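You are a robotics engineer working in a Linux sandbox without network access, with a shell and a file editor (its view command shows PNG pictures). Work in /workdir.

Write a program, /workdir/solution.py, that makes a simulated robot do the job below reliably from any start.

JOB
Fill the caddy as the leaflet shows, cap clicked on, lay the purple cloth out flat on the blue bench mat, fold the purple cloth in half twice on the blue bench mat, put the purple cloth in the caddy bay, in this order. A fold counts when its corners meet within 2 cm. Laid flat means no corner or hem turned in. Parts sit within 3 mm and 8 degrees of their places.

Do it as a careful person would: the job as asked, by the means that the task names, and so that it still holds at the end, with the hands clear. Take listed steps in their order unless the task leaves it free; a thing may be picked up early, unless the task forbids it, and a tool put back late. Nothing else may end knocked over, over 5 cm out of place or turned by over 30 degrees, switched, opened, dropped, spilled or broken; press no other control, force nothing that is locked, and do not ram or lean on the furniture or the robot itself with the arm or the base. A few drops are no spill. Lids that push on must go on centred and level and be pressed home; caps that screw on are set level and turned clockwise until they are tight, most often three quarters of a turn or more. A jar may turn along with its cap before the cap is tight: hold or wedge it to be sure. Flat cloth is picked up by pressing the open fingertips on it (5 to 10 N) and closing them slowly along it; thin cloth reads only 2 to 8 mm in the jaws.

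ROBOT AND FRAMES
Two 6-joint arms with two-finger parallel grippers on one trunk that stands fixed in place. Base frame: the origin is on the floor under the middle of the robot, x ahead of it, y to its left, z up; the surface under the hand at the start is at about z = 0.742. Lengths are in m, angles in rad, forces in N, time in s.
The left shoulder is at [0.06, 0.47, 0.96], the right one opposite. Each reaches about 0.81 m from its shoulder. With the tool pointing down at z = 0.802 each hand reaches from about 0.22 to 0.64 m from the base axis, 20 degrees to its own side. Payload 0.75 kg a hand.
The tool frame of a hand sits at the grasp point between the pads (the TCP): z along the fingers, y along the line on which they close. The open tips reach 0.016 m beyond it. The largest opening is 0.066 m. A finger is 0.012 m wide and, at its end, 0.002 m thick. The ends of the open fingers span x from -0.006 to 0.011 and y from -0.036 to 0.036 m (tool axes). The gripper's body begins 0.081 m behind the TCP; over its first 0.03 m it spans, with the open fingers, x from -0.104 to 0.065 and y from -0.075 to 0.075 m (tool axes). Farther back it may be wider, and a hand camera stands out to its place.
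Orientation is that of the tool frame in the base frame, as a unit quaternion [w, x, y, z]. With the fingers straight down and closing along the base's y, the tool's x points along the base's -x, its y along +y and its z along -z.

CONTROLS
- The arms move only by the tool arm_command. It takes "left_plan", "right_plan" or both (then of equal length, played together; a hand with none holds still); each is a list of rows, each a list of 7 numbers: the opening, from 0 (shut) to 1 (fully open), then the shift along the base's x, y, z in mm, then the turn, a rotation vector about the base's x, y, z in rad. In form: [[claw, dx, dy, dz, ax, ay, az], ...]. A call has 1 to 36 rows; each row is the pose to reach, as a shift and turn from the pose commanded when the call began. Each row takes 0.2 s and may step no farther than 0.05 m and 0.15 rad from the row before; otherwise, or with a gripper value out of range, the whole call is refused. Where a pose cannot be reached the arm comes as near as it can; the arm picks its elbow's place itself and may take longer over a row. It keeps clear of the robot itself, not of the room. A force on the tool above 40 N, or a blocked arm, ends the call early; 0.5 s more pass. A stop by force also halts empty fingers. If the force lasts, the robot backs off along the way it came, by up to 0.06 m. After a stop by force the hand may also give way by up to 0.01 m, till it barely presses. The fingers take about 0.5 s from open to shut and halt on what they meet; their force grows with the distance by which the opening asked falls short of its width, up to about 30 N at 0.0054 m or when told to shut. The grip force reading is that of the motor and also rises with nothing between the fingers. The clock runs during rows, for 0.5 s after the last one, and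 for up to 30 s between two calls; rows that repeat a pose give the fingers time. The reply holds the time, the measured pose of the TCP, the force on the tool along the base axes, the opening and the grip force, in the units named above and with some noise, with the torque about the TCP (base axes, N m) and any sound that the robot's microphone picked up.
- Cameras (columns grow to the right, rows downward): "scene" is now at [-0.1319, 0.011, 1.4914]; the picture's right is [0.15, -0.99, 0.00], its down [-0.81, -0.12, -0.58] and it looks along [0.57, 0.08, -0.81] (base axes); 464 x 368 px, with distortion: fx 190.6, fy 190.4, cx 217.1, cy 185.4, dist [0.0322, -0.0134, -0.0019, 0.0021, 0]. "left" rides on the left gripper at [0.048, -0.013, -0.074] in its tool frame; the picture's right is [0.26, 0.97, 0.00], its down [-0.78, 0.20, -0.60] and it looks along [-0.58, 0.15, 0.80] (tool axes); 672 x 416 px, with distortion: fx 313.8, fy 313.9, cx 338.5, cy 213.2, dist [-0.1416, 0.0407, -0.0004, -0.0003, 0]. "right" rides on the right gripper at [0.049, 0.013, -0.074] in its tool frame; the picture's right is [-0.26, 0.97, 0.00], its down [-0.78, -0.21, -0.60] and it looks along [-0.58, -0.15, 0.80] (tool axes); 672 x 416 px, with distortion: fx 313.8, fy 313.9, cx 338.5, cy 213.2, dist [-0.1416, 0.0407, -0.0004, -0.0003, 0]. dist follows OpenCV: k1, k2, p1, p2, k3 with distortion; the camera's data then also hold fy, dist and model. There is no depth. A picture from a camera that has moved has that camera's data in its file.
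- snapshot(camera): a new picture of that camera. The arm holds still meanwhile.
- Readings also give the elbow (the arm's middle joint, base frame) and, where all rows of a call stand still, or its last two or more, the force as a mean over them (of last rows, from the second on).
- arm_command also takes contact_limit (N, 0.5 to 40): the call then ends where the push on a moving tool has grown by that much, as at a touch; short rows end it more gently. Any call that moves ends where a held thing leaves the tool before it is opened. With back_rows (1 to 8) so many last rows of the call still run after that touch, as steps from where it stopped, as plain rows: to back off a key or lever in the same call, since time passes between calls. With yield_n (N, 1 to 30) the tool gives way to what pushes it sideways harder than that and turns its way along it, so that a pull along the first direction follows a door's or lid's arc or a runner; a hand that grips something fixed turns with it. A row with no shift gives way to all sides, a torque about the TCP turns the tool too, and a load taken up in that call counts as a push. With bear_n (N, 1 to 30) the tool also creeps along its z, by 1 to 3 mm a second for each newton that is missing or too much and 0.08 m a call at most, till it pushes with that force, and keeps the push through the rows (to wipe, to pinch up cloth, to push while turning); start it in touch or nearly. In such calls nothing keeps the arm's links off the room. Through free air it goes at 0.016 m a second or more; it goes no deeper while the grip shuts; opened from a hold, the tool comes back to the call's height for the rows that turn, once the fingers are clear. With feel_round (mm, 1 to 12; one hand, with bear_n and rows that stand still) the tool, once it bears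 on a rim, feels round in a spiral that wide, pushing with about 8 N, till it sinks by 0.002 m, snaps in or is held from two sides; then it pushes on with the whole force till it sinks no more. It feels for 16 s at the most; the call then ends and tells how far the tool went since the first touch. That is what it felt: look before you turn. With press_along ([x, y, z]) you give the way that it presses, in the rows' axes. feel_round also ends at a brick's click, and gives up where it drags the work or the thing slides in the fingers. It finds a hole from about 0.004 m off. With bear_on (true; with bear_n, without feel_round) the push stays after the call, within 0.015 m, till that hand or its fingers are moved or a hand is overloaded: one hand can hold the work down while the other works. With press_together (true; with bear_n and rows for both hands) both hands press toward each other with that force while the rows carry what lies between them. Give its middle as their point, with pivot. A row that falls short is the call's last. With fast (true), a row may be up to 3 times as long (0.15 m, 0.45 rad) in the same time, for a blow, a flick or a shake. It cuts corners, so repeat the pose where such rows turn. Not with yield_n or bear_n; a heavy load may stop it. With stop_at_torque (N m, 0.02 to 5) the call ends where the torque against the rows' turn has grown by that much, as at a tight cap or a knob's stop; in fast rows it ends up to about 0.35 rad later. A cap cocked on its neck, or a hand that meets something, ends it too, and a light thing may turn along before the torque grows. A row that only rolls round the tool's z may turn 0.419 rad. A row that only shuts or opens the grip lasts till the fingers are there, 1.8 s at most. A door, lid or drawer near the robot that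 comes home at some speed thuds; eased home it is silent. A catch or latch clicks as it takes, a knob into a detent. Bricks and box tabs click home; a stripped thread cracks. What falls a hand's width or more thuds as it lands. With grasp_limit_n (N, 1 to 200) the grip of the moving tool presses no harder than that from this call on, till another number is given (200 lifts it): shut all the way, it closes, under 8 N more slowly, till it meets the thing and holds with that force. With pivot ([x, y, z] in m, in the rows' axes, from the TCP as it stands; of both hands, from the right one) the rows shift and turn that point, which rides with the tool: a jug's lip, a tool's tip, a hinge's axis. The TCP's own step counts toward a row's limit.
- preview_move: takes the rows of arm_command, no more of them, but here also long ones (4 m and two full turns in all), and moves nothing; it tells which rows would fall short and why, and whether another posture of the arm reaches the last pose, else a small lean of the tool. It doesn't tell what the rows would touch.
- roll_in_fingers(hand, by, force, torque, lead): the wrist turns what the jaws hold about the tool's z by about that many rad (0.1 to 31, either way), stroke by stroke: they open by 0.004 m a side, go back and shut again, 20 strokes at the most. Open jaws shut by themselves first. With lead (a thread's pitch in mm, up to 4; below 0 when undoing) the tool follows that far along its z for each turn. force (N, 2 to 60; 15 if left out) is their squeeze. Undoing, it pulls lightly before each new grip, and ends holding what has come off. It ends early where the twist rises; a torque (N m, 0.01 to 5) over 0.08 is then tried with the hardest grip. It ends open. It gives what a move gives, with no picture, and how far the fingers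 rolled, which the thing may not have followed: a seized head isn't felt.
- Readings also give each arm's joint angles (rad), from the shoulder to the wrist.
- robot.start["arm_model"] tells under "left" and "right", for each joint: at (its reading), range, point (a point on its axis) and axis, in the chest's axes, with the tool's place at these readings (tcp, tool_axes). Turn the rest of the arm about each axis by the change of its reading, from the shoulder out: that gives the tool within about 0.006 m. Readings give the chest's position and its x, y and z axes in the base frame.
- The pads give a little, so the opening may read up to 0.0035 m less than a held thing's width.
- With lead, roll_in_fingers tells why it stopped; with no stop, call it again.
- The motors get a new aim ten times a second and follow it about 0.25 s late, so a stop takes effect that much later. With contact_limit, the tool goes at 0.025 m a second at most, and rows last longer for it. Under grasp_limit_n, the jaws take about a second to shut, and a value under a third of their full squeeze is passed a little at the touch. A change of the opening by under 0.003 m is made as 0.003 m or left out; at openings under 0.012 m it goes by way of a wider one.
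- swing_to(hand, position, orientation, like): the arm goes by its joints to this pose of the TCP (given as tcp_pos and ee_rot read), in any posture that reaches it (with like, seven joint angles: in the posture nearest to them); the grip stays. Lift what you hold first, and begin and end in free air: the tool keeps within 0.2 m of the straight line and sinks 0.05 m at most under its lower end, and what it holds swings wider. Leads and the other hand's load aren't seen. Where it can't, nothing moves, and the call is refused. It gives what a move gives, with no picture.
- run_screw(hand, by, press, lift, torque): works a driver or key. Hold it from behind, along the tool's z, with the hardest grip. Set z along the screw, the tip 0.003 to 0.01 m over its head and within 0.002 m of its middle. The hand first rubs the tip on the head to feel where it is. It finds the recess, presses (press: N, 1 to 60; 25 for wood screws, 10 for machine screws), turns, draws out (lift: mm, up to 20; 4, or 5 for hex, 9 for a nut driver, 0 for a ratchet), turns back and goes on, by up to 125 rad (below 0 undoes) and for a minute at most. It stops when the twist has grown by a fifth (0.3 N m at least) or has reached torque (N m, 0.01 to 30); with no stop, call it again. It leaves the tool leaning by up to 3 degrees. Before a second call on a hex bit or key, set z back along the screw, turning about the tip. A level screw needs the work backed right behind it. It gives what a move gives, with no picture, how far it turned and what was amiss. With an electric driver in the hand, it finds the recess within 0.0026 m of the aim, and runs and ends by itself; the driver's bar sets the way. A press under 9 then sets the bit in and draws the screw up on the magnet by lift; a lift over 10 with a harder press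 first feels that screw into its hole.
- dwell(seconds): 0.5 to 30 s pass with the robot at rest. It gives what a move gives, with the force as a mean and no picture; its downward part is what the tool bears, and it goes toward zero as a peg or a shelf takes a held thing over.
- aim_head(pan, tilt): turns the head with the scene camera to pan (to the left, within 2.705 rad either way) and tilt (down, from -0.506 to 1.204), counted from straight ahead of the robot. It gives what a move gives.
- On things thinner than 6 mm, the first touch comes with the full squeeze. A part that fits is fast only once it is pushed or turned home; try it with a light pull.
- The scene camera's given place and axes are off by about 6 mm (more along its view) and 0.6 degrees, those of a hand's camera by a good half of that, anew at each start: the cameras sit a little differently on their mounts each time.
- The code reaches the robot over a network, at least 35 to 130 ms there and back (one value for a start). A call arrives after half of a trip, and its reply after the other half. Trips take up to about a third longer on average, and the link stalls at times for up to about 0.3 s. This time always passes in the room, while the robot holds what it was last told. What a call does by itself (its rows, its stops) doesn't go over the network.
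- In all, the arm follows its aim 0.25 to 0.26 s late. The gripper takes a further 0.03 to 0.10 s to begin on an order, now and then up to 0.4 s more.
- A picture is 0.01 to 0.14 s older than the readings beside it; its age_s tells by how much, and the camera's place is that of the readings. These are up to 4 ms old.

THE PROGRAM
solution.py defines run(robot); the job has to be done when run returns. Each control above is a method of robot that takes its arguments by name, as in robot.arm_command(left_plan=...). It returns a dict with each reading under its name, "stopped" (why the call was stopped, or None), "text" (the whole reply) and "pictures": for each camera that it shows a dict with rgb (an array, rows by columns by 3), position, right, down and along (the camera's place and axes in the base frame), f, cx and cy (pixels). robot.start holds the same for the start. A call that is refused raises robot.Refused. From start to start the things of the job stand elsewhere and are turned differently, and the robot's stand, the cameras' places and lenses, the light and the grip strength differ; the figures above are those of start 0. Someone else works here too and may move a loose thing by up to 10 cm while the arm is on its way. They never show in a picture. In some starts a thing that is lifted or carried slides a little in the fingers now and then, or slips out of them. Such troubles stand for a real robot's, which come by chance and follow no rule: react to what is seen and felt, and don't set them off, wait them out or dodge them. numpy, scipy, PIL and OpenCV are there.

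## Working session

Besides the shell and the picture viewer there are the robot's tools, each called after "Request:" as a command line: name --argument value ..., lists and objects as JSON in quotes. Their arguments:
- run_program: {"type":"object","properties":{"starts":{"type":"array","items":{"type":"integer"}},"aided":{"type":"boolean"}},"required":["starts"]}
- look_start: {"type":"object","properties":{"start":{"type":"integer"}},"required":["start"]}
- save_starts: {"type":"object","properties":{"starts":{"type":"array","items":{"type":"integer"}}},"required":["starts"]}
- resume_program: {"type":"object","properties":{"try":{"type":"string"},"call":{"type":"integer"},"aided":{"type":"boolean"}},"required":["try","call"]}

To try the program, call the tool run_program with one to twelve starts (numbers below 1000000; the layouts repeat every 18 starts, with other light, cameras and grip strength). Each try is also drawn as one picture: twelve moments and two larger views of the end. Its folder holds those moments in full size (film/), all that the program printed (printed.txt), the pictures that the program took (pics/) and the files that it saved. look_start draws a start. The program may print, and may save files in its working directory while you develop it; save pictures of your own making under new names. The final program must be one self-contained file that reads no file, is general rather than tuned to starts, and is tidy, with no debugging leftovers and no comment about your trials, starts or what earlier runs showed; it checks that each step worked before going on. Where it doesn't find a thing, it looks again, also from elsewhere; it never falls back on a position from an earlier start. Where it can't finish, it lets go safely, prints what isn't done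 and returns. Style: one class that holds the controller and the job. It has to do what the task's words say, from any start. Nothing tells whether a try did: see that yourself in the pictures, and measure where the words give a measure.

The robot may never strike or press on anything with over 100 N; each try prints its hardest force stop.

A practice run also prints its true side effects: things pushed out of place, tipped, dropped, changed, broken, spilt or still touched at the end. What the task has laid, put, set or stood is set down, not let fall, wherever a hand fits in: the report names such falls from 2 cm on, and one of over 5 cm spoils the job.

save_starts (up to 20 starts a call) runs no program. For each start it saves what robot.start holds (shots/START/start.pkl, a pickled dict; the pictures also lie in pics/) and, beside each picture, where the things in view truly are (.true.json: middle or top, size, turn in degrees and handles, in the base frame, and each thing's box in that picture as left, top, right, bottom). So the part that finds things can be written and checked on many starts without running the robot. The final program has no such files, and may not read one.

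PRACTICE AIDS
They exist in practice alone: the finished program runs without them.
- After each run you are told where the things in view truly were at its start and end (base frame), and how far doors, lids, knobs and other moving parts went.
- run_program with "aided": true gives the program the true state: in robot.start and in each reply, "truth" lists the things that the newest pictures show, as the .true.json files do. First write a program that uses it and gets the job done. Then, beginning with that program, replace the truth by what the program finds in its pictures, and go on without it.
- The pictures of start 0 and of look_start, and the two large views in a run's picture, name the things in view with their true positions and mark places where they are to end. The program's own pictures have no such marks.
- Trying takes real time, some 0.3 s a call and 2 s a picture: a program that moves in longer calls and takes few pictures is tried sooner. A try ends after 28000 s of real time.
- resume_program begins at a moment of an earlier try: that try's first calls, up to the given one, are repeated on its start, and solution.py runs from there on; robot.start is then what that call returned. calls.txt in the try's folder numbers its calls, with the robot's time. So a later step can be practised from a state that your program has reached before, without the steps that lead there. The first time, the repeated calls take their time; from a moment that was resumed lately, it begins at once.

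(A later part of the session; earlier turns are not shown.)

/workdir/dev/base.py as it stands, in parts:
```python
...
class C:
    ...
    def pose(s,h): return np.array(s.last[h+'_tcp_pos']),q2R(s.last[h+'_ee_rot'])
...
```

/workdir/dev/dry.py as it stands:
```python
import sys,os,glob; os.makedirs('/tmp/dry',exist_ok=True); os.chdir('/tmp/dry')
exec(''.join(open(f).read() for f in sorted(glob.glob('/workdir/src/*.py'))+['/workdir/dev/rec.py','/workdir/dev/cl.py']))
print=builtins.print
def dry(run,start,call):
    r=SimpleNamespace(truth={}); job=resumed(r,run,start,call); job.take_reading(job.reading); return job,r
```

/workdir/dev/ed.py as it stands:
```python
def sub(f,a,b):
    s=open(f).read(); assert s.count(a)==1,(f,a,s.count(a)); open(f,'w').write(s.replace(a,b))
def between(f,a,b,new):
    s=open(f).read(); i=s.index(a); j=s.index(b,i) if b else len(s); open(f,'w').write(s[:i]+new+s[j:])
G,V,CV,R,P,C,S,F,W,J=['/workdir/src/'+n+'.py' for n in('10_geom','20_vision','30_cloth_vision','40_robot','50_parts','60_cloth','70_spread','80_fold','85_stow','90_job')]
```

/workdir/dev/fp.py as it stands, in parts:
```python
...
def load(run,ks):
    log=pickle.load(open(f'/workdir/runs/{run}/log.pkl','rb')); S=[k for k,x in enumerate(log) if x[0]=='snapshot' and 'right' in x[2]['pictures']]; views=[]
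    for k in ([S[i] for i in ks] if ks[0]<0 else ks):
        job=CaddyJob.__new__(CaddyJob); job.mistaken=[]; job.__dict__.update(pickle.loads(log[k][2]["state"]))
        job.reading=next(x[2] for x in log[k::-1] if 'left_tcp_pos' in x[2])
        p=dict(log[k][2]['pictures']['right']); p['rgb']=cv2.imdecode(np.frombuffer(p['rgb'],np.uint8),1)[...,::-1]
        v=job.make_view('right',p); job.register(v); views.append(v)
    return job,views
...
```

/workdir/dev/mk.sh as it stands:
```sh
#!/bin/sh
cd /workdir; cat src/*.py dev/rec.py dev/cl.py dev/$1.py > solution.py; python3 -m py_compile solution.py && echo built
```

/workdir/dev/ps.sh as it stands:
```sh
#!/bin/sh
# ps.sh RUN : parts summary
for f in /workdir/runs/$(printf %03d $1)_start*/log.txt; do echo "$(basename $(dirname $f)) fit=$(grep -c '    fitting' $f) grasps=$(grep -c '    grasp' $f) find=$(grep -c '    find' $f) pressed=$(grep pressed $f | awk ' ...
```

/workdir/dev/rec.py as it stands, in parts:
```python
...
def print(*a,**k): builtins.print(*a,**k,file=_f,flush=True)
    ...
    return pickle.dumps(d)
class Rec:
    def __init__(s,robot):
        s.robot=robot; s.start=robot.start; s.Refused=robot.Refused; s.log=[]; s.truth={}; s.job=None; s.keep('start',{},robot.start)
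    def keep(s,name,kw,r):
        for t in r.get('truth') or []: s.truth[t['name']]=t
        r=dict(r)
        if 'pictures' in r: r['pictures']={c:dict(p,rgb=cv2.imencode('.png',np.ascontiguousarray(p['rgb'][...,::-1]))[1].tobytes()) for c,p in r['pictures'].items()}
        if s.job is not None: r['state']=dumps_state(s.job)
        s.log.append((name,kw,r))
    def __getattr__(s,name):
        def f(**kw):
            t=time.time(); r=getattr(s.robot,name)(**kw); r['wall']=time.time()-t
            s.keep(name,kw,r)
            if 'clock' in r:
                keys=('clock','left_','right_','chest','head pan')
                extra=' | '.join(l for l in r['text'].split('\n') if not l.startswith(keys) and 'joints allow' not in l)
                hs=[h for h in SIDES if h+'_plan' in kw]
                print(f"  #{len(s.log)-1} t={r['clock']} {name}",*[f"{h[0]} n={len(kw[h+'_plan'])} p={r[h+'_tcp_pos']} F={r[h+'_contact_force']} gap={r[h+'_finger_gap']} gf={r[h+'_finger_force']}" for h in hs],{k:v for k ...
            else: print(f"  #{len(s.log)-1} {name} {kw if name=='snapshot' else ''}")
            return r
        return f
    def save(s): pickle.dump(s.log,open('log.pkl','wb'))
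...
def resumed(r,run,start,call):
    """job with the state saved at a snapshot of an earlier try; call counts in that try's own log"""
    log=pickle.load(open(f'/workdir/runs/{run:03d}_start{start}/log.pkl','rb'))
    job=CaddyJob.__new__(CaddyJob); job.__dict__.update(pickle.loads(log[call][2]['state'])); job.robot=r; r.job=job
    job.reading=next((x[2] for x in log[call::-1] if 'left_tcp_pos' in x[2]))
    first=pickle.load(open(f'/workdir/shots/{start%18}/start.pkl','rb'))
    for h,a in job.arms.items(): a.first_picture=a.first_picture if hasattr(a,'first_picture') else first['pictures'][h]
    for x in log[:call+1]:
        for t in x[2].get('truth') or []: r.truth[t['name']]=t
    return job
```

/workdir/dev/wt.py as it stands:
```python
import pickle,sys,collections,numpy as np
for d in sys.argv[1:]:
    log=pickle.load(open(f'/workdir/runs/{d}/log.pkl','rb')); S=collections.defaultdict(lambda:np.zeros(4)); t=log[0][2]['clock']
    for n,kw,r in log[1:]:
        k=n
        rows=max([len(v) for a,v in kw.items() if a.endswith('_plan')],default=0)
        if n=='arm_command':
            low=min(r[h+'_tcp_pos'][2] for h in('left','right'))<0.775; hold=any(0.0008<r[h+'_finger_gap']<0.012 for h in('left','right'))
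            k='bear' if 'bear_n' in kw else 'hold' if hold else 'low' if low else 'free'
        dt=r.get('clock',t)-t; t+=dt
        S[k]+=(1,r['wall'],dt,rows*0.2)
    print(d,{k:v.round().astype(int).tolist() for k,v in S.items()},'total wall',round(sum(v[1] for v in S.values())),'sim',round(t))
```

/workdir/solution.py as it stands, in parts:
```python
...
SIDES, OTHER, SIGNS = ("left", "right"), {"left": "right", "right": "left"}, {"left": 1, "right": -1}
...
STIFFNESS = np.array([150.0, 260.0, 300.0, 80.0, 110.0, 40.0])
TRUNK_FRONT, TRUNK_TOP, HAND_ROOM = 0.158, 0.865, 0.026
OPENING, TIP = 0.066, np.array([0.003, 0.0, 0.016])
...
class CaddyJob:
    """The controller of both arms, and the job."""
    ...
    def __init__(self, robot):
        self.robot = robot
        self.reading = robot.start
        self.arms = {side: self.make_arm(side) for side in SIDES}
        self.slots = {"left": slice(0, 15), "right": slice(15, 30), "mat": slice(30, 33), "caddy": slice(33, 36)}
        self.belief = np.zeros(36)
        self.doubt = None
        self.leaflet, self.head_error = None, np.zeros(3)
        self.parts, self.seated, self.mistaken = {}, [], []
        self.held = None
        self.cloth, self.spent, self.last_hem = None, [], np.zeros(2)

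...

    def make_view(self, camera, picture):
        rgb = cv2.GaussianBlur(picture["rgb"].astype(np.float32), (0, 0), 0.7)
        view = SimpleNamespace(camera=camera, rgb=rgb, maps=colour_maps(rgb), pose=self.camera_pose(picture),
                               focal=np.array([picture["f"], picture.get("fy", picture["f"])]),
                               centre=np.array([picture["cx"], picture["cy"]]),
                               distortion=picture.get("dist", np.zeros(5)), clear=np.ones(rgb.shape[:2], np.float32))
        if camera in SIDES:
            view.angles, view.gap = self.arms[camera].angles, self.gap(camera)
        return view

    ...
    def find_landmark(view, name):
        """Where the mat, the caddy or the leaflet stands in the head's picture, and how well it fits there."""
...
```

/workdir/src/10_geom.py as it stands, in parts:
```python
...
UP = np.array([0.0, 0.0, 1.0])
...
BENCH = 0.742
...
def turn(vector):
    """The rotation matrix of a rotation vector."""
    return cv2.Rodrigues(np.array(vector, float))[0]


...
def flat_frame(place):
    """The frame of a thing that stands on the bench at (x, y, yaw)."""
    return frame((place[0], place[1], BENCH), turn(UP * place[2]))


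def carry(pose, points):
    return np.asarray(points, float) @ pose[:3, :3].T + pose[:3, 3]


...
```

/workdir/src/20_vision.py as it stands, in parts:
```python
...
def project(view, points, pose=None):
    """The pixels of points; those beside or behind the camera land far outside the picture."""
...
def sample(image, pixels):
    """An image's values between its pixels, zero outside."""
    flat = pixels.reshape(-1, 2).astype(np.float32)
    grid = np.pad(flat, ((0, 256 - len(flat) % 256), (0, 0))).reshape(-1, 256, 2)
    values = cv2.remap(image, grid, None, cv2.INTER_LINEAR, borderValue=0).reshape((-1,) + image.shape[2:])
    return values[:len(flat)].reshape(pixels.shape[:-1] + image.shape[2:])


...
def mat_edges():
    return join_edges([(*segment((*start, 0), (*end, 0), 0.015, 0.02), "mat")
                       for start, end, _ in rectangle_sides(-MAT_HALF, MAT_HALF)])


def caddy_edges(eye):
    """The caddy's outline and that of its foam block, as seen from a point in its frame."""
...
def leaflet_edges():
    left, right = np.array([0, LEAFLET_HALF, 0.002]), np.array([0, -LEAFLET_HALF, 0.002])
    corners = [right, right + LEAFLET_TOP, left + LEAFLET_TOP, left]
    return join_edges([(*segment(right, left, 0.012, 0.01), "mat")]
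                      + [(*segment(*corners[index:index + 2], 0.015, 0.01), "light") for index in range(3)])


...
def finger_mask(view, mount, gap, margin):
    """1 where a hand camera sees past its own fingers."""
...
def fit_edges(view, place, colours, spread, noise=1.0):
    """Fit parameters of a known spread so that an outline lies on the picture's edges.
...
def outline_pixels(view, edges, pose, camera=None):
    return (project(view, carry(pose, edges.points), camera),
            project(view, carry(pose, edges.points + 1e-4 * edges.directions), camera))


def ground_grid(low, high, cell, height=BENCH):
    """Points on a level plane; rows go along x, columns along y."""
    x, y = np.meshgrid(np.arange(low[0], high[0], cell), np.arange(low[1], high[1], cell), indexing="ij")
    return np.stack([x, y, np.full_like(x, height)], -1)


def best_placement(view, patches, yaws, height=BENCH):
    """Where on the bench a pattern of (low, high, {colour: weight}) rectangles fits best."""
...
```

```bash
cd /workdir; python3 dev/wt.py runs/123_start301 runs/123_start302 runs/122_start310 runs/118_start2 2>&1 | cut -c1-200; stat -c '%y %n' runs/123_start*/log.txt | cut -c12-19,36-; sh dev/ps.sh 123 | cut -c1-220; tail -12 runs/123_start308/log.txt | cut -c1-260 | head -4; grep "^  #" runs/123_start308/log.txt | cut -c1-250 | tail -3
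```

```text
Traceback (most recent call last):
  File "/workdir/dev/wt.py", line 3, in <module>
    log=pickle.load(open(f'/workdir/runs/{d}/log.pkl','rb')); S=collections.defaultdict(lambda:np.zeros(4)); t=log[0][2]['clock']
                    ~~~~^^^^^^^^^^^^^^^^^^^^^^^^^^^^^^^^^^^
FileNotFoundError: [Errno 2] No such file or directory: '/workdir/runs/runs/123_start301/log.pkl'
20:25:10 runs/123_start301/log.txt
20:24:56 runs/123_start302/log.txt
20:25:36 runs/123_start303/log.txt
20:26:09 runs/123_start304/log.txt
20:25:15 runs/123_start306/log.txt
20:21:38 runs/123_start308/log.txt
20:24:55 runs/123_start309/log.txt
123_start301 fit=4 grasps=4 find=4 pressed=12, slides= lowsup=bottle:0.21 bottle:0.16  0 
caddy [0.33, -0.436] -91.0 bel [ 329. -433.    5.] bottle [1, 1, 53] t0 tube [0, 1, 46] t0 brush [1, 1, 55] t0 cap [1, 1, 92] t0
123_start302 fit=4 grasps=4 find=4 pressed=12, slides= lowsup= 0 
caddy [0.331, -0.338] -90.0 bel [ 328. -341.  -14.] bottle [-1, 1, 53] t0 tube [1, 0, 46] t0 brush [1, 0, 55] t0 cap [-1, 1, 92] t0
123_start303 fit=4 grasps=4 find=4 pressed=12,18, slides= lowsup=bottle:0.2 bottle:0.18  0 
caddy [0.331, -0.337] -90.0 bel [ 336. -336.   -5.] bottle [0, -1, 53] t0 tube [1, -1, 46] t0 brush [1, 0, 55] t0 cap [0, -1, 92] t0
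123_start304 fit=4 grasps=14 find=4 pressed=12, slides= lowsup=bottle:0.18 bottle:0.11  0 
caddy [0.43, -0.289] -90.0 bel [ 432. -284.    4.] bottle [0, 0, 53] t0 tube [0, 0, 46] t0 brush [0, 1, 55] t0 cap [0, 0, 92] t0
123_start306 fit=4 grasps=5 find=4 pressed=12, slides= lowsup=bottle:0.19 bottle:0.19  0 
caddy [0.431, -0.287] -90.0 bel [ 426. -288.   -9.] bottle [0, -1, 53] t0 tube [1, 0, 46] t0 brush [0, -1, 55] t0 cap [0, -1, 92] t0
123_start308 fit=0 grasps=0 find=0 pressed= slides= lowsup= 0 <run_path>.Trouble: the right arm was stopped on its way
123_start309 fit=4 grasps=4 find=4 pressed=12, slides= lowsup= 0 
caddy [0.379, -0.386] -90.0 bel [ 384. -390.   -3.] bottle [1, 1, 53] t0 tube [1, 0, 46] t0 brush [1, 1, 55] t0 cap [1, 1, 92] t0
         ~~~~^^^
  File "solution.py", line 2124, in main
    job.survey(); tparts(r,'start')
    ~~~~~~~~~~^^
  #5 t=13.7 arm_command r n=10 p=[0.4601, -0.0396, 0.9965] F=[-4.2, -5.7, -1.0] gap=0.0659 gf=0.2  w=1.4 
  #6 snapshot {'camera': 'right'}
  #7 t=17.6 arm_command r n=12 p=[0.3691, 0.0099, 0.9357] F=[-0.6, -0.6, -1.1] gap=0.0659 gf=0.1  w=1.8 
```

```bash
cd /workdir && grep "^  #" runs/123_start308/log.txt | cut -c1-200 | head -4; python3 - <<'E'
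import pickle,cv2,numpy as np
L=pickle.load(open('runs/123_start308/log.pkl','rb'))
print(pickle.loads(L[-1][2]['state'])['belief'][30:], pickle.loads(L[-1][2]['state'])['leaflet'][:2,3]); print(L[7][2]['text'][:300], L[0][2]['head pan, tilt'])
im=[cv2.imdecode(np.frombuffer(L[k][2]['pictures']['scene']['rgb'],np.uint8),1) for k in (0,2)]
cv2.imwrite('pics/a.png',cv2.resize(np.hstack(im),None,fx=1.5,fy=1.5))
E
sed -n '/^def best_placement/,/^def [a-z]/p' src/20_vision.py
```

```text
  #1 t=3.6 arm_command l n=14 p=[0.2972, 0.4784, 1.057] F=[0.5, -0.1, -1.3] gap=0.0659 gf=0.1 r n=14 p=[0.2996, -0.4997, 1.0535] F=[2.8, -0.4, 1.4] gap=0.0659 gf=0.2  w=1.8 
  #2 snapshot {'camera': 'scene'}
  #3 t=10.5 arm_command r n=16 p=[0.3811, -0.0732, 0.9878] F=[-3.9, -4.7, -1.6] gap=0.0659 gf=0.0  w=3.0 
  #4 snapshot {'camera': 'right'}
[ 0.1         0.695      -0.20943951  0.4003848   0.02907647  0.69626418] [ 0.39  -0.015]
clock: 17.6
left_tcp_pos: [0.298, 0.4795, 1.0597]
left_ee_rot: [0.004, -0.001, 1.0, -0.011]
left_contact_force: [1.6, 0.1, 0.6]
left_torque: [0.03, 0.01, 0.03]
left_finger_gap: 0.0659
left_finger_force: 0.1
left_joint angles: [-0.059, -0.403, 0.0, 1.974, 0.023, 1.566, -0.059]
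left_elbow: [-0.003, 0. [-0.005, 1.049]
def best_placement(view, patches, yaws, height=BENCH):
    """Where on the bench a pattern of (low, high, {colour: weight}) rectangles fits best."""
    cell = 0.005
    grid = ground_grid((0.1, -0.9), (1.0, 0.7), cell, height)
    pixels = project(view, grid)
    radius = int(max(np.linalg.norm(corner) for patch in patches for corner in patch[:2]) / cell) + 1
    offsets = ground_grid((-radius * cell,) * 2, ((radius + 0.5) * cell,) * 2, cell, 0.0)
    best = (-np.inf, None)
    for yaw in yaws:
        local, score = (offsets @ turn(UP * yaw))[..., :2], 0.0
        for colour in {colour for patch in patches for colour in patch[2]}:
            kernel = sum(weights.get(colour, 0) * np.all((local >= low) & (local <= high), -1)
                         for low, high, weights in patches)
            score = score + cv2.filter2D(sample(view.maps[colour] * view.clear, pixels), -1,
                                         kernel.astype(np.float32), borderType=cv2.BORDER_CONSTANT)
        if score.max() > best[0]:
            best = score.max(), np.r_[grid[np.unravel_index(score.argmax(), score.shape)][:2], yaw]
    return best[1]



def hide(view, points, margin=2):
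```

View /workdir/pics/a.png

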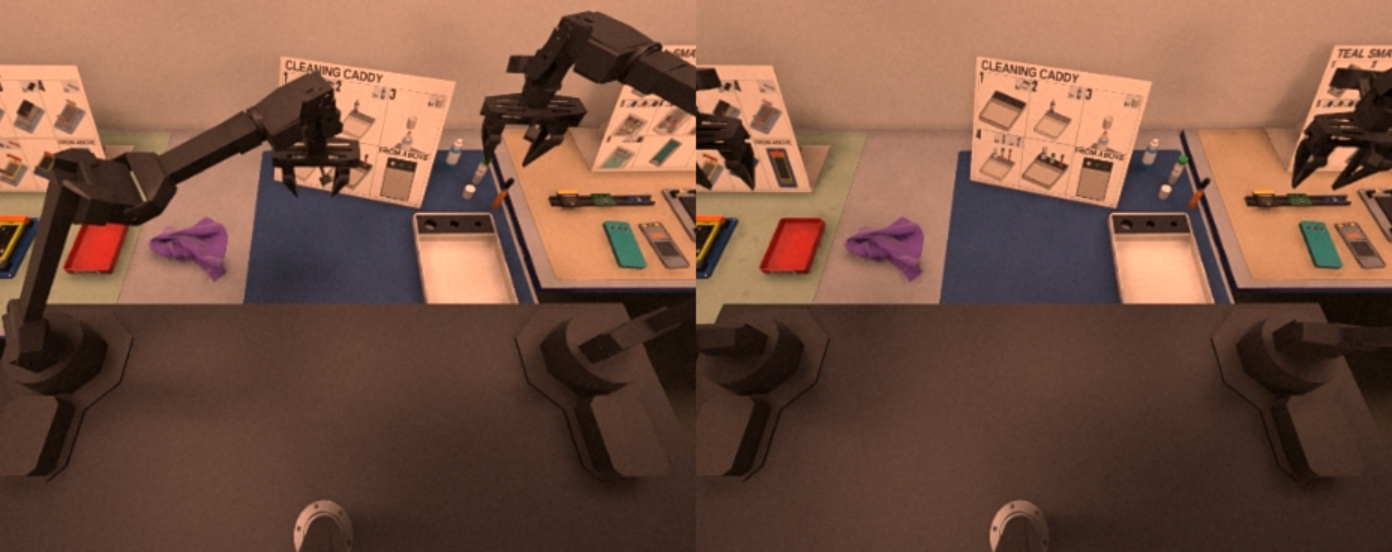

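Request:
save_starts --starts '[308,400,401,402,403,404,405,406,407,408,409,410,411,412,413,414,415,416,417,418]'

```text
shots/308: start.pkl, pics/000_scene.true.json, pics/000_right.true.json, pics/000_left.true.json
shots/400: start.pkl, pics/000_scene.true.json, pics/000_right.true.json, pics/000_left.true.json
shots/401: start.pkl, pics/000_scene.true.json, pics/000_right.true.json, pics/000_left.true.json
shots/402: start.pkl, pics/000_scene.true.json, pics/000_right.true.json, pics/000_left.true.json
shots/403: start.pkl, pics/000_scene.true.json, pics/000_right.true.json, pics/000_left.true.json
shots/404: start.pkl, pics/000_scene.true.json, pics/000_right.true.json, pics/000_left.true.json
shots/405: start.pkl, pics/000_scene.true.json, pics/000_right.true.json, pics/000_left.true.json
shots/406: start.pkl, pics/000_scene.true.json, pics/000_right.true.json, pics/000_left.true.json
shots/407: start.pkl, pics/000_scene.true.json, pics/000_right.true.json, pics/000_left.true.json
shots/408: start.pkl, pics/000_scene.true.json, pics/000_right.true.json, pics/000_left.true.json
shots/409: start.pkl, pics/000_scene.true.json, pics/000_right.true.json, pics/000_left.true.json
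shots/410: start.pkl, pics/000_scene.true.json, pics/000_right.true.json, pics/000_left.true.json
shots/411: start.pkl, pics/000_scene.true.json, pics/000_right.true.json, pics/000_left.true.json
shots/412: start.pkl, pics/000_scene.true.json, pics/000_right.true.json, pics/000_left.true.json
shots/413: start.pkl, pics/000_scene.true.json, pics/000_right.true.json, pics/000_left.true.json
shots/414: start.pkl, pics/000_scene.true.json, pics/000_right.true.json, pics/000_left.true.json
shots/415: start.pkl, pics/000_scene.true.json, pics/000_right.true.json, pics/000_left.true.json
shots/416: start.pkl, pics/000_scene.true.json, pics/000_right.true.json, pics/000_left.true.json
shots/417: start.pkl, pics/000_scene.true.json, pics/000_right.true.json, pics/000_left.true.json
shots/418: start.pkl, pics/000_scene.true.json, pics/000_right.true.json, pics/000_left.true.json
```

Request:
save_starts --starts '[419,420,421,422,423,424,425,426,427,428,429,430,431,432,433,434,435,436,437,438]'

```text
shots/419: start.pkl, pics/000_scene.true.json, pics/000_right.true.json, pics/000_left.true.json
shots/420: start.pkl, pics/000_scene.true.json, pics/000_right.true.json, pics/000_left.true.json
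shots/421: start.pkl, pics/000_scene.true.json, pics/000_right.true.json, pics/000_left.true.json
shots/422: start.pkl, pics/000_scene.true.json, pics/000_right.true.json, pics/000_left.true.json
shots/423: start.pkl, pics/000_scene.true.json, pics/000_right.true.json, pics/000_left.true.json
shots/424: start.pkl, pics/000_scene.true.json, pics/000_right.true.json, pics/000_left.true.json
shots/425: start.pkl, pics/000_scene.true.json, pics/000_right.true.json, pics/000_left.true.json
shots/426: start.pkl, pics/000_scene.true.json, pics/000_right.true.json, pics/000_left.true.json
shots/427: start.pkl, pics/000_scene.true.json, pics/000_right.true.json, pics/000_left.true.json
shots/428: start.pkl, pics/000_scene.true.json, pics/000_right.true.json, pics/000_left.true.json
shots/429: start.pkl, pics/000_scene.true.json, pics/000_right.true.json, pics/000_left.true.json
shots/430: start.pkl, pics/000_scene.true.json, pics/000_right.true.json, pics/000_left.true.json
shots/431: start.pkl, pics/000_scene.true.json, pics/000_right.true.json, pics/000_left.true.json
shots/432: start.pkl, pics/000_scene.true.json, pics/000_right.true.json, pics/000_left.true.json
shots/433: start.pkl, pics/000_scene.true.json, pics/000_right.true.json, pics/000_left.true.json
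shots/434: start.pkl, pics/000_scene.true.json, pics/000_right.true.json, pics/000_left.true.json
shots/435: start.pkl, pics/000_scene.true.json, pics/000_right.true.json, pics/000_left.true.json
shots/436: start.pkl, pics/000_scene.true.json, pics/000_right.true.json, pics/000_left.true.json
shots/437: start.pkl, pics/000_scene.true.json, pics/000_right.true.json, pics/000_left.true.json
shots/438: start.pkl, pics/000_scene.true.json, pics/000_right.true.json, pics/000_left.true.json
```

Request:
save_starts --starts '[439,440,441,442,443,444,445,446,447,448,449,450,451,452,453,454,455,456,457,458]'

```text
shots/439: start.pkl, pics/000_scene.true.json, pics/000_right.true.json, pics/000_left.true.json
shots/440: start.pkl, pics/000_scene.true.json, pics/000_right.true.json, pics/000_left.true.json
shots/441: start.pkl, pics/000_scene.true.json, pics/000_right.true.json, pics/000_left.true.json
shots/442: start.pkl, pics/000_scene.true.json, pics/000_right.true.json, pics/000_left.true.json
shots/443: start.pkl, pics/000_scene.true.json, pics/000_right.true.json, pics/000_left.true.json
shots/444: start.pkl, pics/000_scene.true.json, pics/000_right.true.json, pics/000_left.true.json
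shots/445: start.pkl, pics/000_scene.true.json, pics/000_right.true.json, pics/000_left.true.json
shots/446: start.pkl, pics/000_scene.true.json, pics/000_right.true.json, pics/000_left.true.json
shots/447: start.pkl, pics/000_scene.true.json, pics/000_right.true.json, pics/000_left.true.json
shots/448: start.pkl, pics/000_scene.true.json, pics/000_right.true.json, pics/000_left.true.json
shots/449: start.pkl, pics/000_scene.true.json, pics/000_right.true.json, pics/000_left.true.json
shots/450: start.pkl, pics/000_scene.true.json, pics/000_right.true.json, pics/000_left.true.json
shots/451: start.pkl, pics/000_scene.true.json, pics/000_right.true.json, pics/000_left.true.json
shots/452: start.pkl, pics/000_scene.true.json, pics/000_right.true.json, pics/000_left.true.json
shots/453: start.pkl, pics/000_scene.true.json, pics/000_right.true.json, pics/000_left.true.json
shots/454: start.pkl, pics/000_scene.true.json, pics/000_right.true.json, pics/000_left.true.json
shots/455: start.pkl, pics/000_scene.true.json, pics/000_right.true.json, pics/000_left.true.json
shots/456: start.pkl, pics/000_scene.true.json, pics/000_right.true.json, pics/000_left.true.json
shots/457: start.pkl, pics/000_scene.true.json, pics/000_right.true.json, pics/000_left.true.json
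shots/458: start.pkl, pics/000_scene.true.json, pics/000_right.true.json, pics/000_left.true.json
```

```bash
cd /workdir; ls shots | wc -l; python3 - <<'E'
import cv2,numpy as np,os
S=[308]+list(range(400,459)); o=[]
for s in S:
    im=cv2.resize(cv2.imread(f'shots/{s}/pics/000_scene.png')[30:270,60:420],(150,100),interpolation=cv2.INTER_AREA); cv2.putText(im,str(s),(2,96),0,0.4,(0,255,255)); o.append(im)
cv2.imwrite('pics/a.png',np.vstack([np.hstack(o[i:i+10]) for i in range(0,60,10)]))
E
```

```text
78
```

View /workdir/pics/a.png

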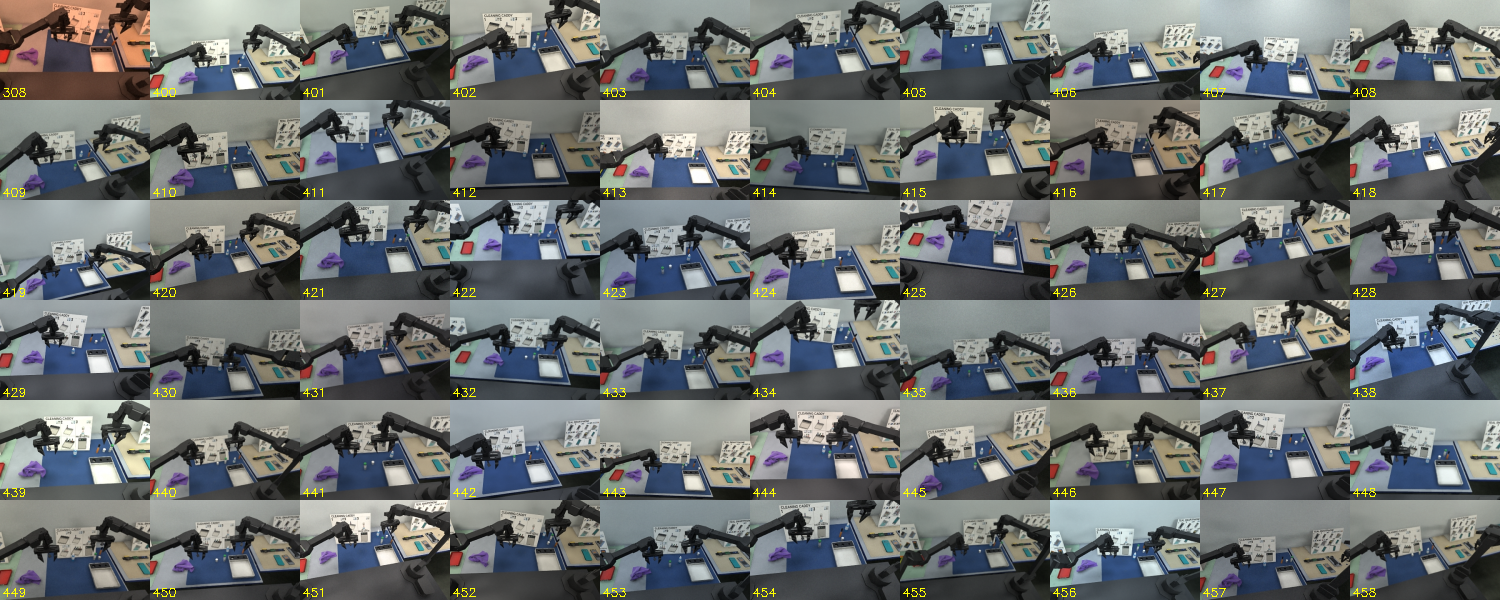

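```bash
cd /workdir && sed -n '/^def finger_mask/,/^def [a-z]/p' src/20_vision.py; cat > dev/d5.py <<'E'
import sys,pickle,json,glob; exec(open('/workdir/solution.py').read().split('# ---- development harness')[0])
np.set_printoptions(precision=2,suppress=True,linewidth=200)
R={c:[] for c in ('scene','left','right')}; S=[308]+list(range(400,459))+list(range(18))
def chroma(px): r,g,b=np.log(px+8).T; return np.array([np.median(b-r),np.median(g-(r+b)/2),np.median(px.max(-1))])
for s in S:
    st=pickle.load(open(f'/workdir/shots/{s}/start.pkl','rb')); job=CaddyJob(SimpleNamespace(start=st))
    T={t['name']:t for f in glob.glob(f'/workdir/shots/{s}/pics/*.true.json') for t in json.load(open(f))['things']}
    m=T['blue bench mat']; m=m.get('centre') or m['top']
    for c in R:
        v=job.make_view(c,st['pictures'][c]); rgb=cv2.GaussianBlur(st['pictures'][c]['rgb'].astype(np.float32),(0,0),1.5)
        ref=rgb.reshape(-1,3) if c=='scene' else rgb[finger_mask(v,job.arms[c].mount,0.066,1)<0.5]
        px=project(v,ground_grid((m[0]-0.2,m[1]),(m[0]+0.05,m[1]+0.3),0.01).reshape(-1,3)); ok=(px>0).all(1)&(px<rgb.shape[1::-1]).all(1)
        q=rgb[px[ok,1].astype(int),px[ok,0].astype(int)]; a=chroma(ref); q=q[np.log(q[:,2]+8)-np.log(q[:,0]+8)>a[0]+0.35]
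        R[c].append(np.r_[a,chroma(q) if len(q)>20 else [np.nan]*3])
for c in R:
    A=np.array(R[c]); print(c,'308',A[0]); A=A[1:]; A=A[~np.isnan(A).any(1)]
    print(' n',len(A),'mean',A.mean(0),'sd',A.std(0),'min',A.min(0),'max',A.max(0))
    for k in (0,1): p=np.polyfit(A[:,k],A[:,k+3],1); print('  fit',p,'res',np.std(np.polyval(p,A[:,k])-A[:,k+3]).round(3),'res1',np.std(A[:,k]-A[:,k+3]).round(3),'raw',A[:,k+3].std().round(3))
print(np.corrcoef([np.array(R[c])[1:,0] for c in R]))
E
python3 dev/d5.py
```

```text
def finger_mask(view, mount, gap, margin):
    """1 where a hand camera sees past its own fingers."""
    hidden = np.zeros(view.rgb.shape[:2], np.uint8)
    for side in (1, -1):
        corners = (FINGER_BULK + (0, gap / 2, 0)) * (1, side, 1)
        shares = np.linspace(0, 1, 9)[:, None, None, None]
        points = (corners[:, None] * shares + corners[None] * (1 - shares)).reshape(-1, 3)
        cv2.fillConvexPoly(hidden, cv2.convexHull(project(view, points, mount).astype(np.int32)), 1)
    return 1 - cv2.dilate(hidden, np.ones((2 * margin + 1,) * 2, np.uint8)).astype(np.float32)


def edge_profiles(view, pixels, normals, colours, reach):
scene 308 [-0.56 -0.07 91.66  0.12 -0.12 74.11]
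 n 77 mean [  0.02   0.02  96.51   0.71  -0.03 109.19] sd [ 0.06  0.01 23.7   0.07  0.01 15.64] min [-0.11 -0.01 57.59  0.59 -0.06 74.84] max [  0.24   0.05 159.33   0.94  -0.   142.78]
  fit [1.03 0.69] res 0.009 res1 0.01 raw 0.068
  fit [ 0.85 -0.05] res 0.005 res1 0.006 raw 0.013
left 308 [  0.04   0.03  33.46   0.7   -0.02 129.7 ]
 n 77 mean [  0.05   0.02  32.66   0.71  -0.03 125.03] sd [ 0.08  0.02  4.68  0.07  0.01 14.58] min [-0.13 -0.02 23.02  0.52 -0.06 94.46] max [  0.24   0.06  48.96   0.87  -0.   172.96]
  fit [0.92 0.66] res 0.012 res1 0.014 raw 0.071
  fit [ 0.92 -0.05] res 0.004 res1 0.004 raw 0.014
right 308 [  0.04   0.03  36.86   0.72  -0.03 143.67]
 n 55 mean [  0.02   0.02  32.67   0.7   -0.03 120.78] sd [ 0.08  0.01  4.42  0.07  0.01 15.91] min [-0.14 -0.02 23.17  0.53 -0.07 86.72] max [  0.34   0.05  45.51   1.    -0.   157.55]
  fit [0.91 0.68] res 0.012 res1 0.014 raw 0.075
  fit [ 0.92 -0.05] res 0.002 res1 0.003 raw 0.014
[[1.   0.6  0.66]
 [0.6  1.   0.57]
 [0.66 0.57 1.  ]]
```

```bash
cd /workdir && python3 - <<'E'
exec(open('/workdir/dev/ed.py').read())
sub(R,'''        self.slots = {''','''        self.gains = {camera: np.ones(3) for camera in ("scene", *SIDES)}
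        self.gains = {camera: self.white_balance(camera) for camera in self.gains}
        self.slots = {''')
sub(R,'''    def make_view(self, camera, picture):
        rgb = cv2.GaussianBlur(picture["rgb"].astype(np.float32), (0, 0), 0.7)
''','''    def white_balance(self, camera):
        """The gains that take a camera's colour cast off the grey room, or off its hand's grey fingers."""
        view = self.make_view(camera, self.robot.start["pictures"][camera])
        grey = view.clear > 0 if camera == "scene" else finger_mask(view, self.arms[camera].mount, view.gap, 1) < 0.5
        pixels = view.rgb[grey] + 1
        return GREY / np.median(pixels / pixels.mean(1, keepdims=True), 0)

    def make_view(self, camera, picture):
        balanced = np.minimum(picture["rgb"] * self.gains[camera], 255 * self.gains[camera].min())
        rgb = cv2.GaussianBlur(balanced.astype(np.float32), (0, 0), 0.7)
''')
sub(G,"TRUNK_FRONT, TRUNK_TOP, HAND_ROOM","GREY = np.array([0.977, 1.015, 1.008])\nTRUNK_FRONT, TRUNK_TOP, HAND_ROOM")
sub('/workdir/dev/rec.py',"job.robot=r; r.job=job\n","job.robot=r; r.job=job\n    job.__dict__.setdefault('gains',{c:np.ones(3) for c in ('scene',*SIDES)})\n")
E
sh dev/mk.sh e1; grep -n "def dry" -A8 dev/ortho.py | cut -c1-160; cat > dev/d6.py <<'E'
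import sys,pickle,json,glob; exec(open('/workdir/solution.py').read().split('# ---- development harness')[0])
np.set_printoptions(precision=3,suppress=True,linewidth=200)
G=[];E=[]
for s in [308]+list(range(400,459)):
    st=pickle.load(open(f'/workdir/shots/{s}/start.pkl','rb')); job=CaddyJob(SimpleNamespace(start=st)); G.append(list(job.gains.values()))
    T={t['name']:t for f in glob.glob(f'/workdir/shots/{s}/pics/*.true.json') for t in json.load(open(f))['things']}
    m=T['blue bench mat']; m=np.array(m.get('centre') or m['top'])[:2]
    v=job.make_view('scene',st['pictures']['scene']); c,h=job.find_landmark(v,'caddy'); e=c-np.r_[m+(-0.12,-0.185),0]; E.append(e)
    if s==308 or np.abs(e[:2]).max()>0.03: print(s,e,round(h,2))
print(np.mean(G[1:],0),np.std(E,0))
E
python3 dev/d6.py
```

```text
built
308 [-0.001  0.003 -0.007] 0.38
409 [0.27  0.707 0.698] 0.09
416 [0.274 0.648 0.36 ] 0.1
427 [0.196 0.652 0.351] 0.11
434 [0.305 0.671 0.719] 0.13
446 [ 0.479 -0.404 -0.699] 0.06
[[1.    1.001 1.004]
 [1.023 1.002 0.986]
 [0.997 0.997 1.01 ]] [0.088 0.177 0.169]
```

```bash
cd /workdir && python3 - <<'E'
exec(open('/workdir/dev/ed.py').read())
between(V,"def best_placement","def hide",'''def best_placements(view, patches, yaws, height, count):
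    """The places on the bench, well apart, where a pattern of (low, high, {colour: weight}) rectangles fits best."""
    cell = 0.005
    grid = ground_grid((0.1, -0.9), (1.0, 0.7), cell, height)
    pixels = project(view, grid)
    radius = int(max(np.linalg.norm(corner) for patch in patches for corner in patch[:2]) / cell) + 1
    offsets = ground_grid((-radius * cell,) * 2, ((radius + 0.5) * cell,) * 2, cell, 0.0)
    scores = np.zeros((len(yaws), *grid.shape[:2]))
    for score, yaw in zip(scores, yaws):
        local = (offsets @ turn(UP * yaw))[..., :2]
        for colour in {colour for patch in patches for colour in patch[2]}:
            kernel = sum(weights.get(colour, 0) * np.all((local >= low) & (local <= high), -1)
                         for low, high, weights in patches)
            score += cv2.filter2D(sample(view.maps[colour] * view.clear, pixels), -1,
                                  kernel.astype(np.float32), borderType=cv2.BORDER_CONSTANT)
    for _ in range(count):
        index, row, column = np.unravel_index(scores.argmax(), scores.shape)
        scores[:, np.linalg.norm(grid - grid[row, column], axis=-1) < 0.15] = -np.inf
        yield np.r_[grid[row, column, :2], yaws[index]]


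''')
between(R,"        place = best_placement(view","    def calibrate",'''        found = []
        for place in best_placements(view, patches, np.radians(np.arange(-reach, reach + 1, 4)), BENCH + height, 5 if name == "caddy" else 1):
            eye = carry(np.linalg.inv(flat_frame(place)), view.pose[:3, 3])
            edges = {"mat": mat_edges(), "caddy": caddy_edges(eye), "leaflet": leaflet_edges()}[name]
            fit = fit_edges(view, lambda change: outline_pixels(view, edges, flat_frame(place + change)),
                            edges.colours, np.diag([0.012, 0.012, 0.03]) ** 2)
            found.append((place + fit.found, fit.heed.mean()))
        print('    landmark',name,[round(f[1],2) for f in found])
        return max(found, key=lambda option: option[1])

''')
E
sh dev/mk.sh e1; grep -n "def hide" -B3 src/20_vision.py | head -5; python3 dev/d6.py > /tmp/o.txt; grep -v landmark /tmp/o.txt; python3 - <<'E'
import re,numpy as np
A=np.array([sorted(map(float,re.findall(r'\d\.\d+',l))) for l in open('/tmp/o.txt') if 'landmark' in l]); print(np.sort(A[:,-1])[:8],np.sort(A[:,-2])[-8:],np.sort(A[:,-1]-A[:,-2])[:5])
E
```

```text
built
225-        yield np.r_[grid[row, column, :2], yaws[index]]
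226-
227-
228:def hide(view, points, margin=2):
308 [-0.001  0.003 -0.007] 0.38
[[1.    1.001 1.004]
 [1.023 1.002 0.986]
 [0.997 0.997 1.01 ]] [0.01  0.007 0.01 ]
[0.32 0.33 0.34 0.35 0.35 0.35 0.35 0.35] [0.18 0.19 0.19 0.19 0.19 0.22 0.25 0.25] [0.13 0.14 0.16 0.17 0.2 ]
```

```bash
cd /workdir && for r in 099 100 101 115 118 123; do echo "$r: $(for d in runs/${r}_start*; do python3 -c "
import re,sys
t=open('$d/log.txt').read(); w=sum(map(float,re.findall(r'w=([\d.]+)',t))); c=re.findall(r' t=([\d.]+)',t)
print(f'{float(c[-1]):.0f}s/{w:.0f}w',end=' ')"; done) | $(stat -c '%y' runs/${r}_start*/log.txt | cut -c12-16 | tr '\n' ' ')"; done; nproc; cat dev/e1.py
```

```text
099: 1078s/1534w 82s/42w 1462s/2302w 138s/76w 135s/73w 1011s/1502w  | 15:59 15:31 16:13 15:32 15:32 15:58 
100: 250s/410w 250s/426w 430s/652w 413s/619w  | 16:32 16:33 16:37 16:36 
101: 462s/770w 546s/898w 492s/774w 598s/986w 469s/797w  | 16:58 17:01 16:58 17:02 16:59 
115: 588s/1130w  | 18:58 
118: 401s/593w  | 19:52 
123: 177s/120w 163s/111w 192s/132w 222s/150w 183s/123w 18s/8w 167s/114w  | 20:25 20:24 20:25 20:26 20:25 20:21 20:24 
2
def main(r):
    job=CaddyJob(r); r.job=job
    fit=job.fit_in
    def f(n): print('PART',n); fit(n); tparts(r,n)
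    CaddyJob.fit_in=lambda s,n: f(n)
    job.work(); tparts(r,'end'); mism(job,'end')
```

```bash
cd /workdir && python3 - <<'E'
exec(open('/workdir/dev/ed.py').read())
sub('/workdir/dev/rec.py',"            s.keep(name,kw,r)\n","            s.keep(name,kw,r)\n            if time.time()-T0>WALL: raise RuntimeError('wall time over')\n")
sub('/workdir/dev/rec.py',"class Rec:","T0,WALL=time.time(),1560\nclass Rec:")
E
sh dev/mk.sh e1
```

```text
built
```

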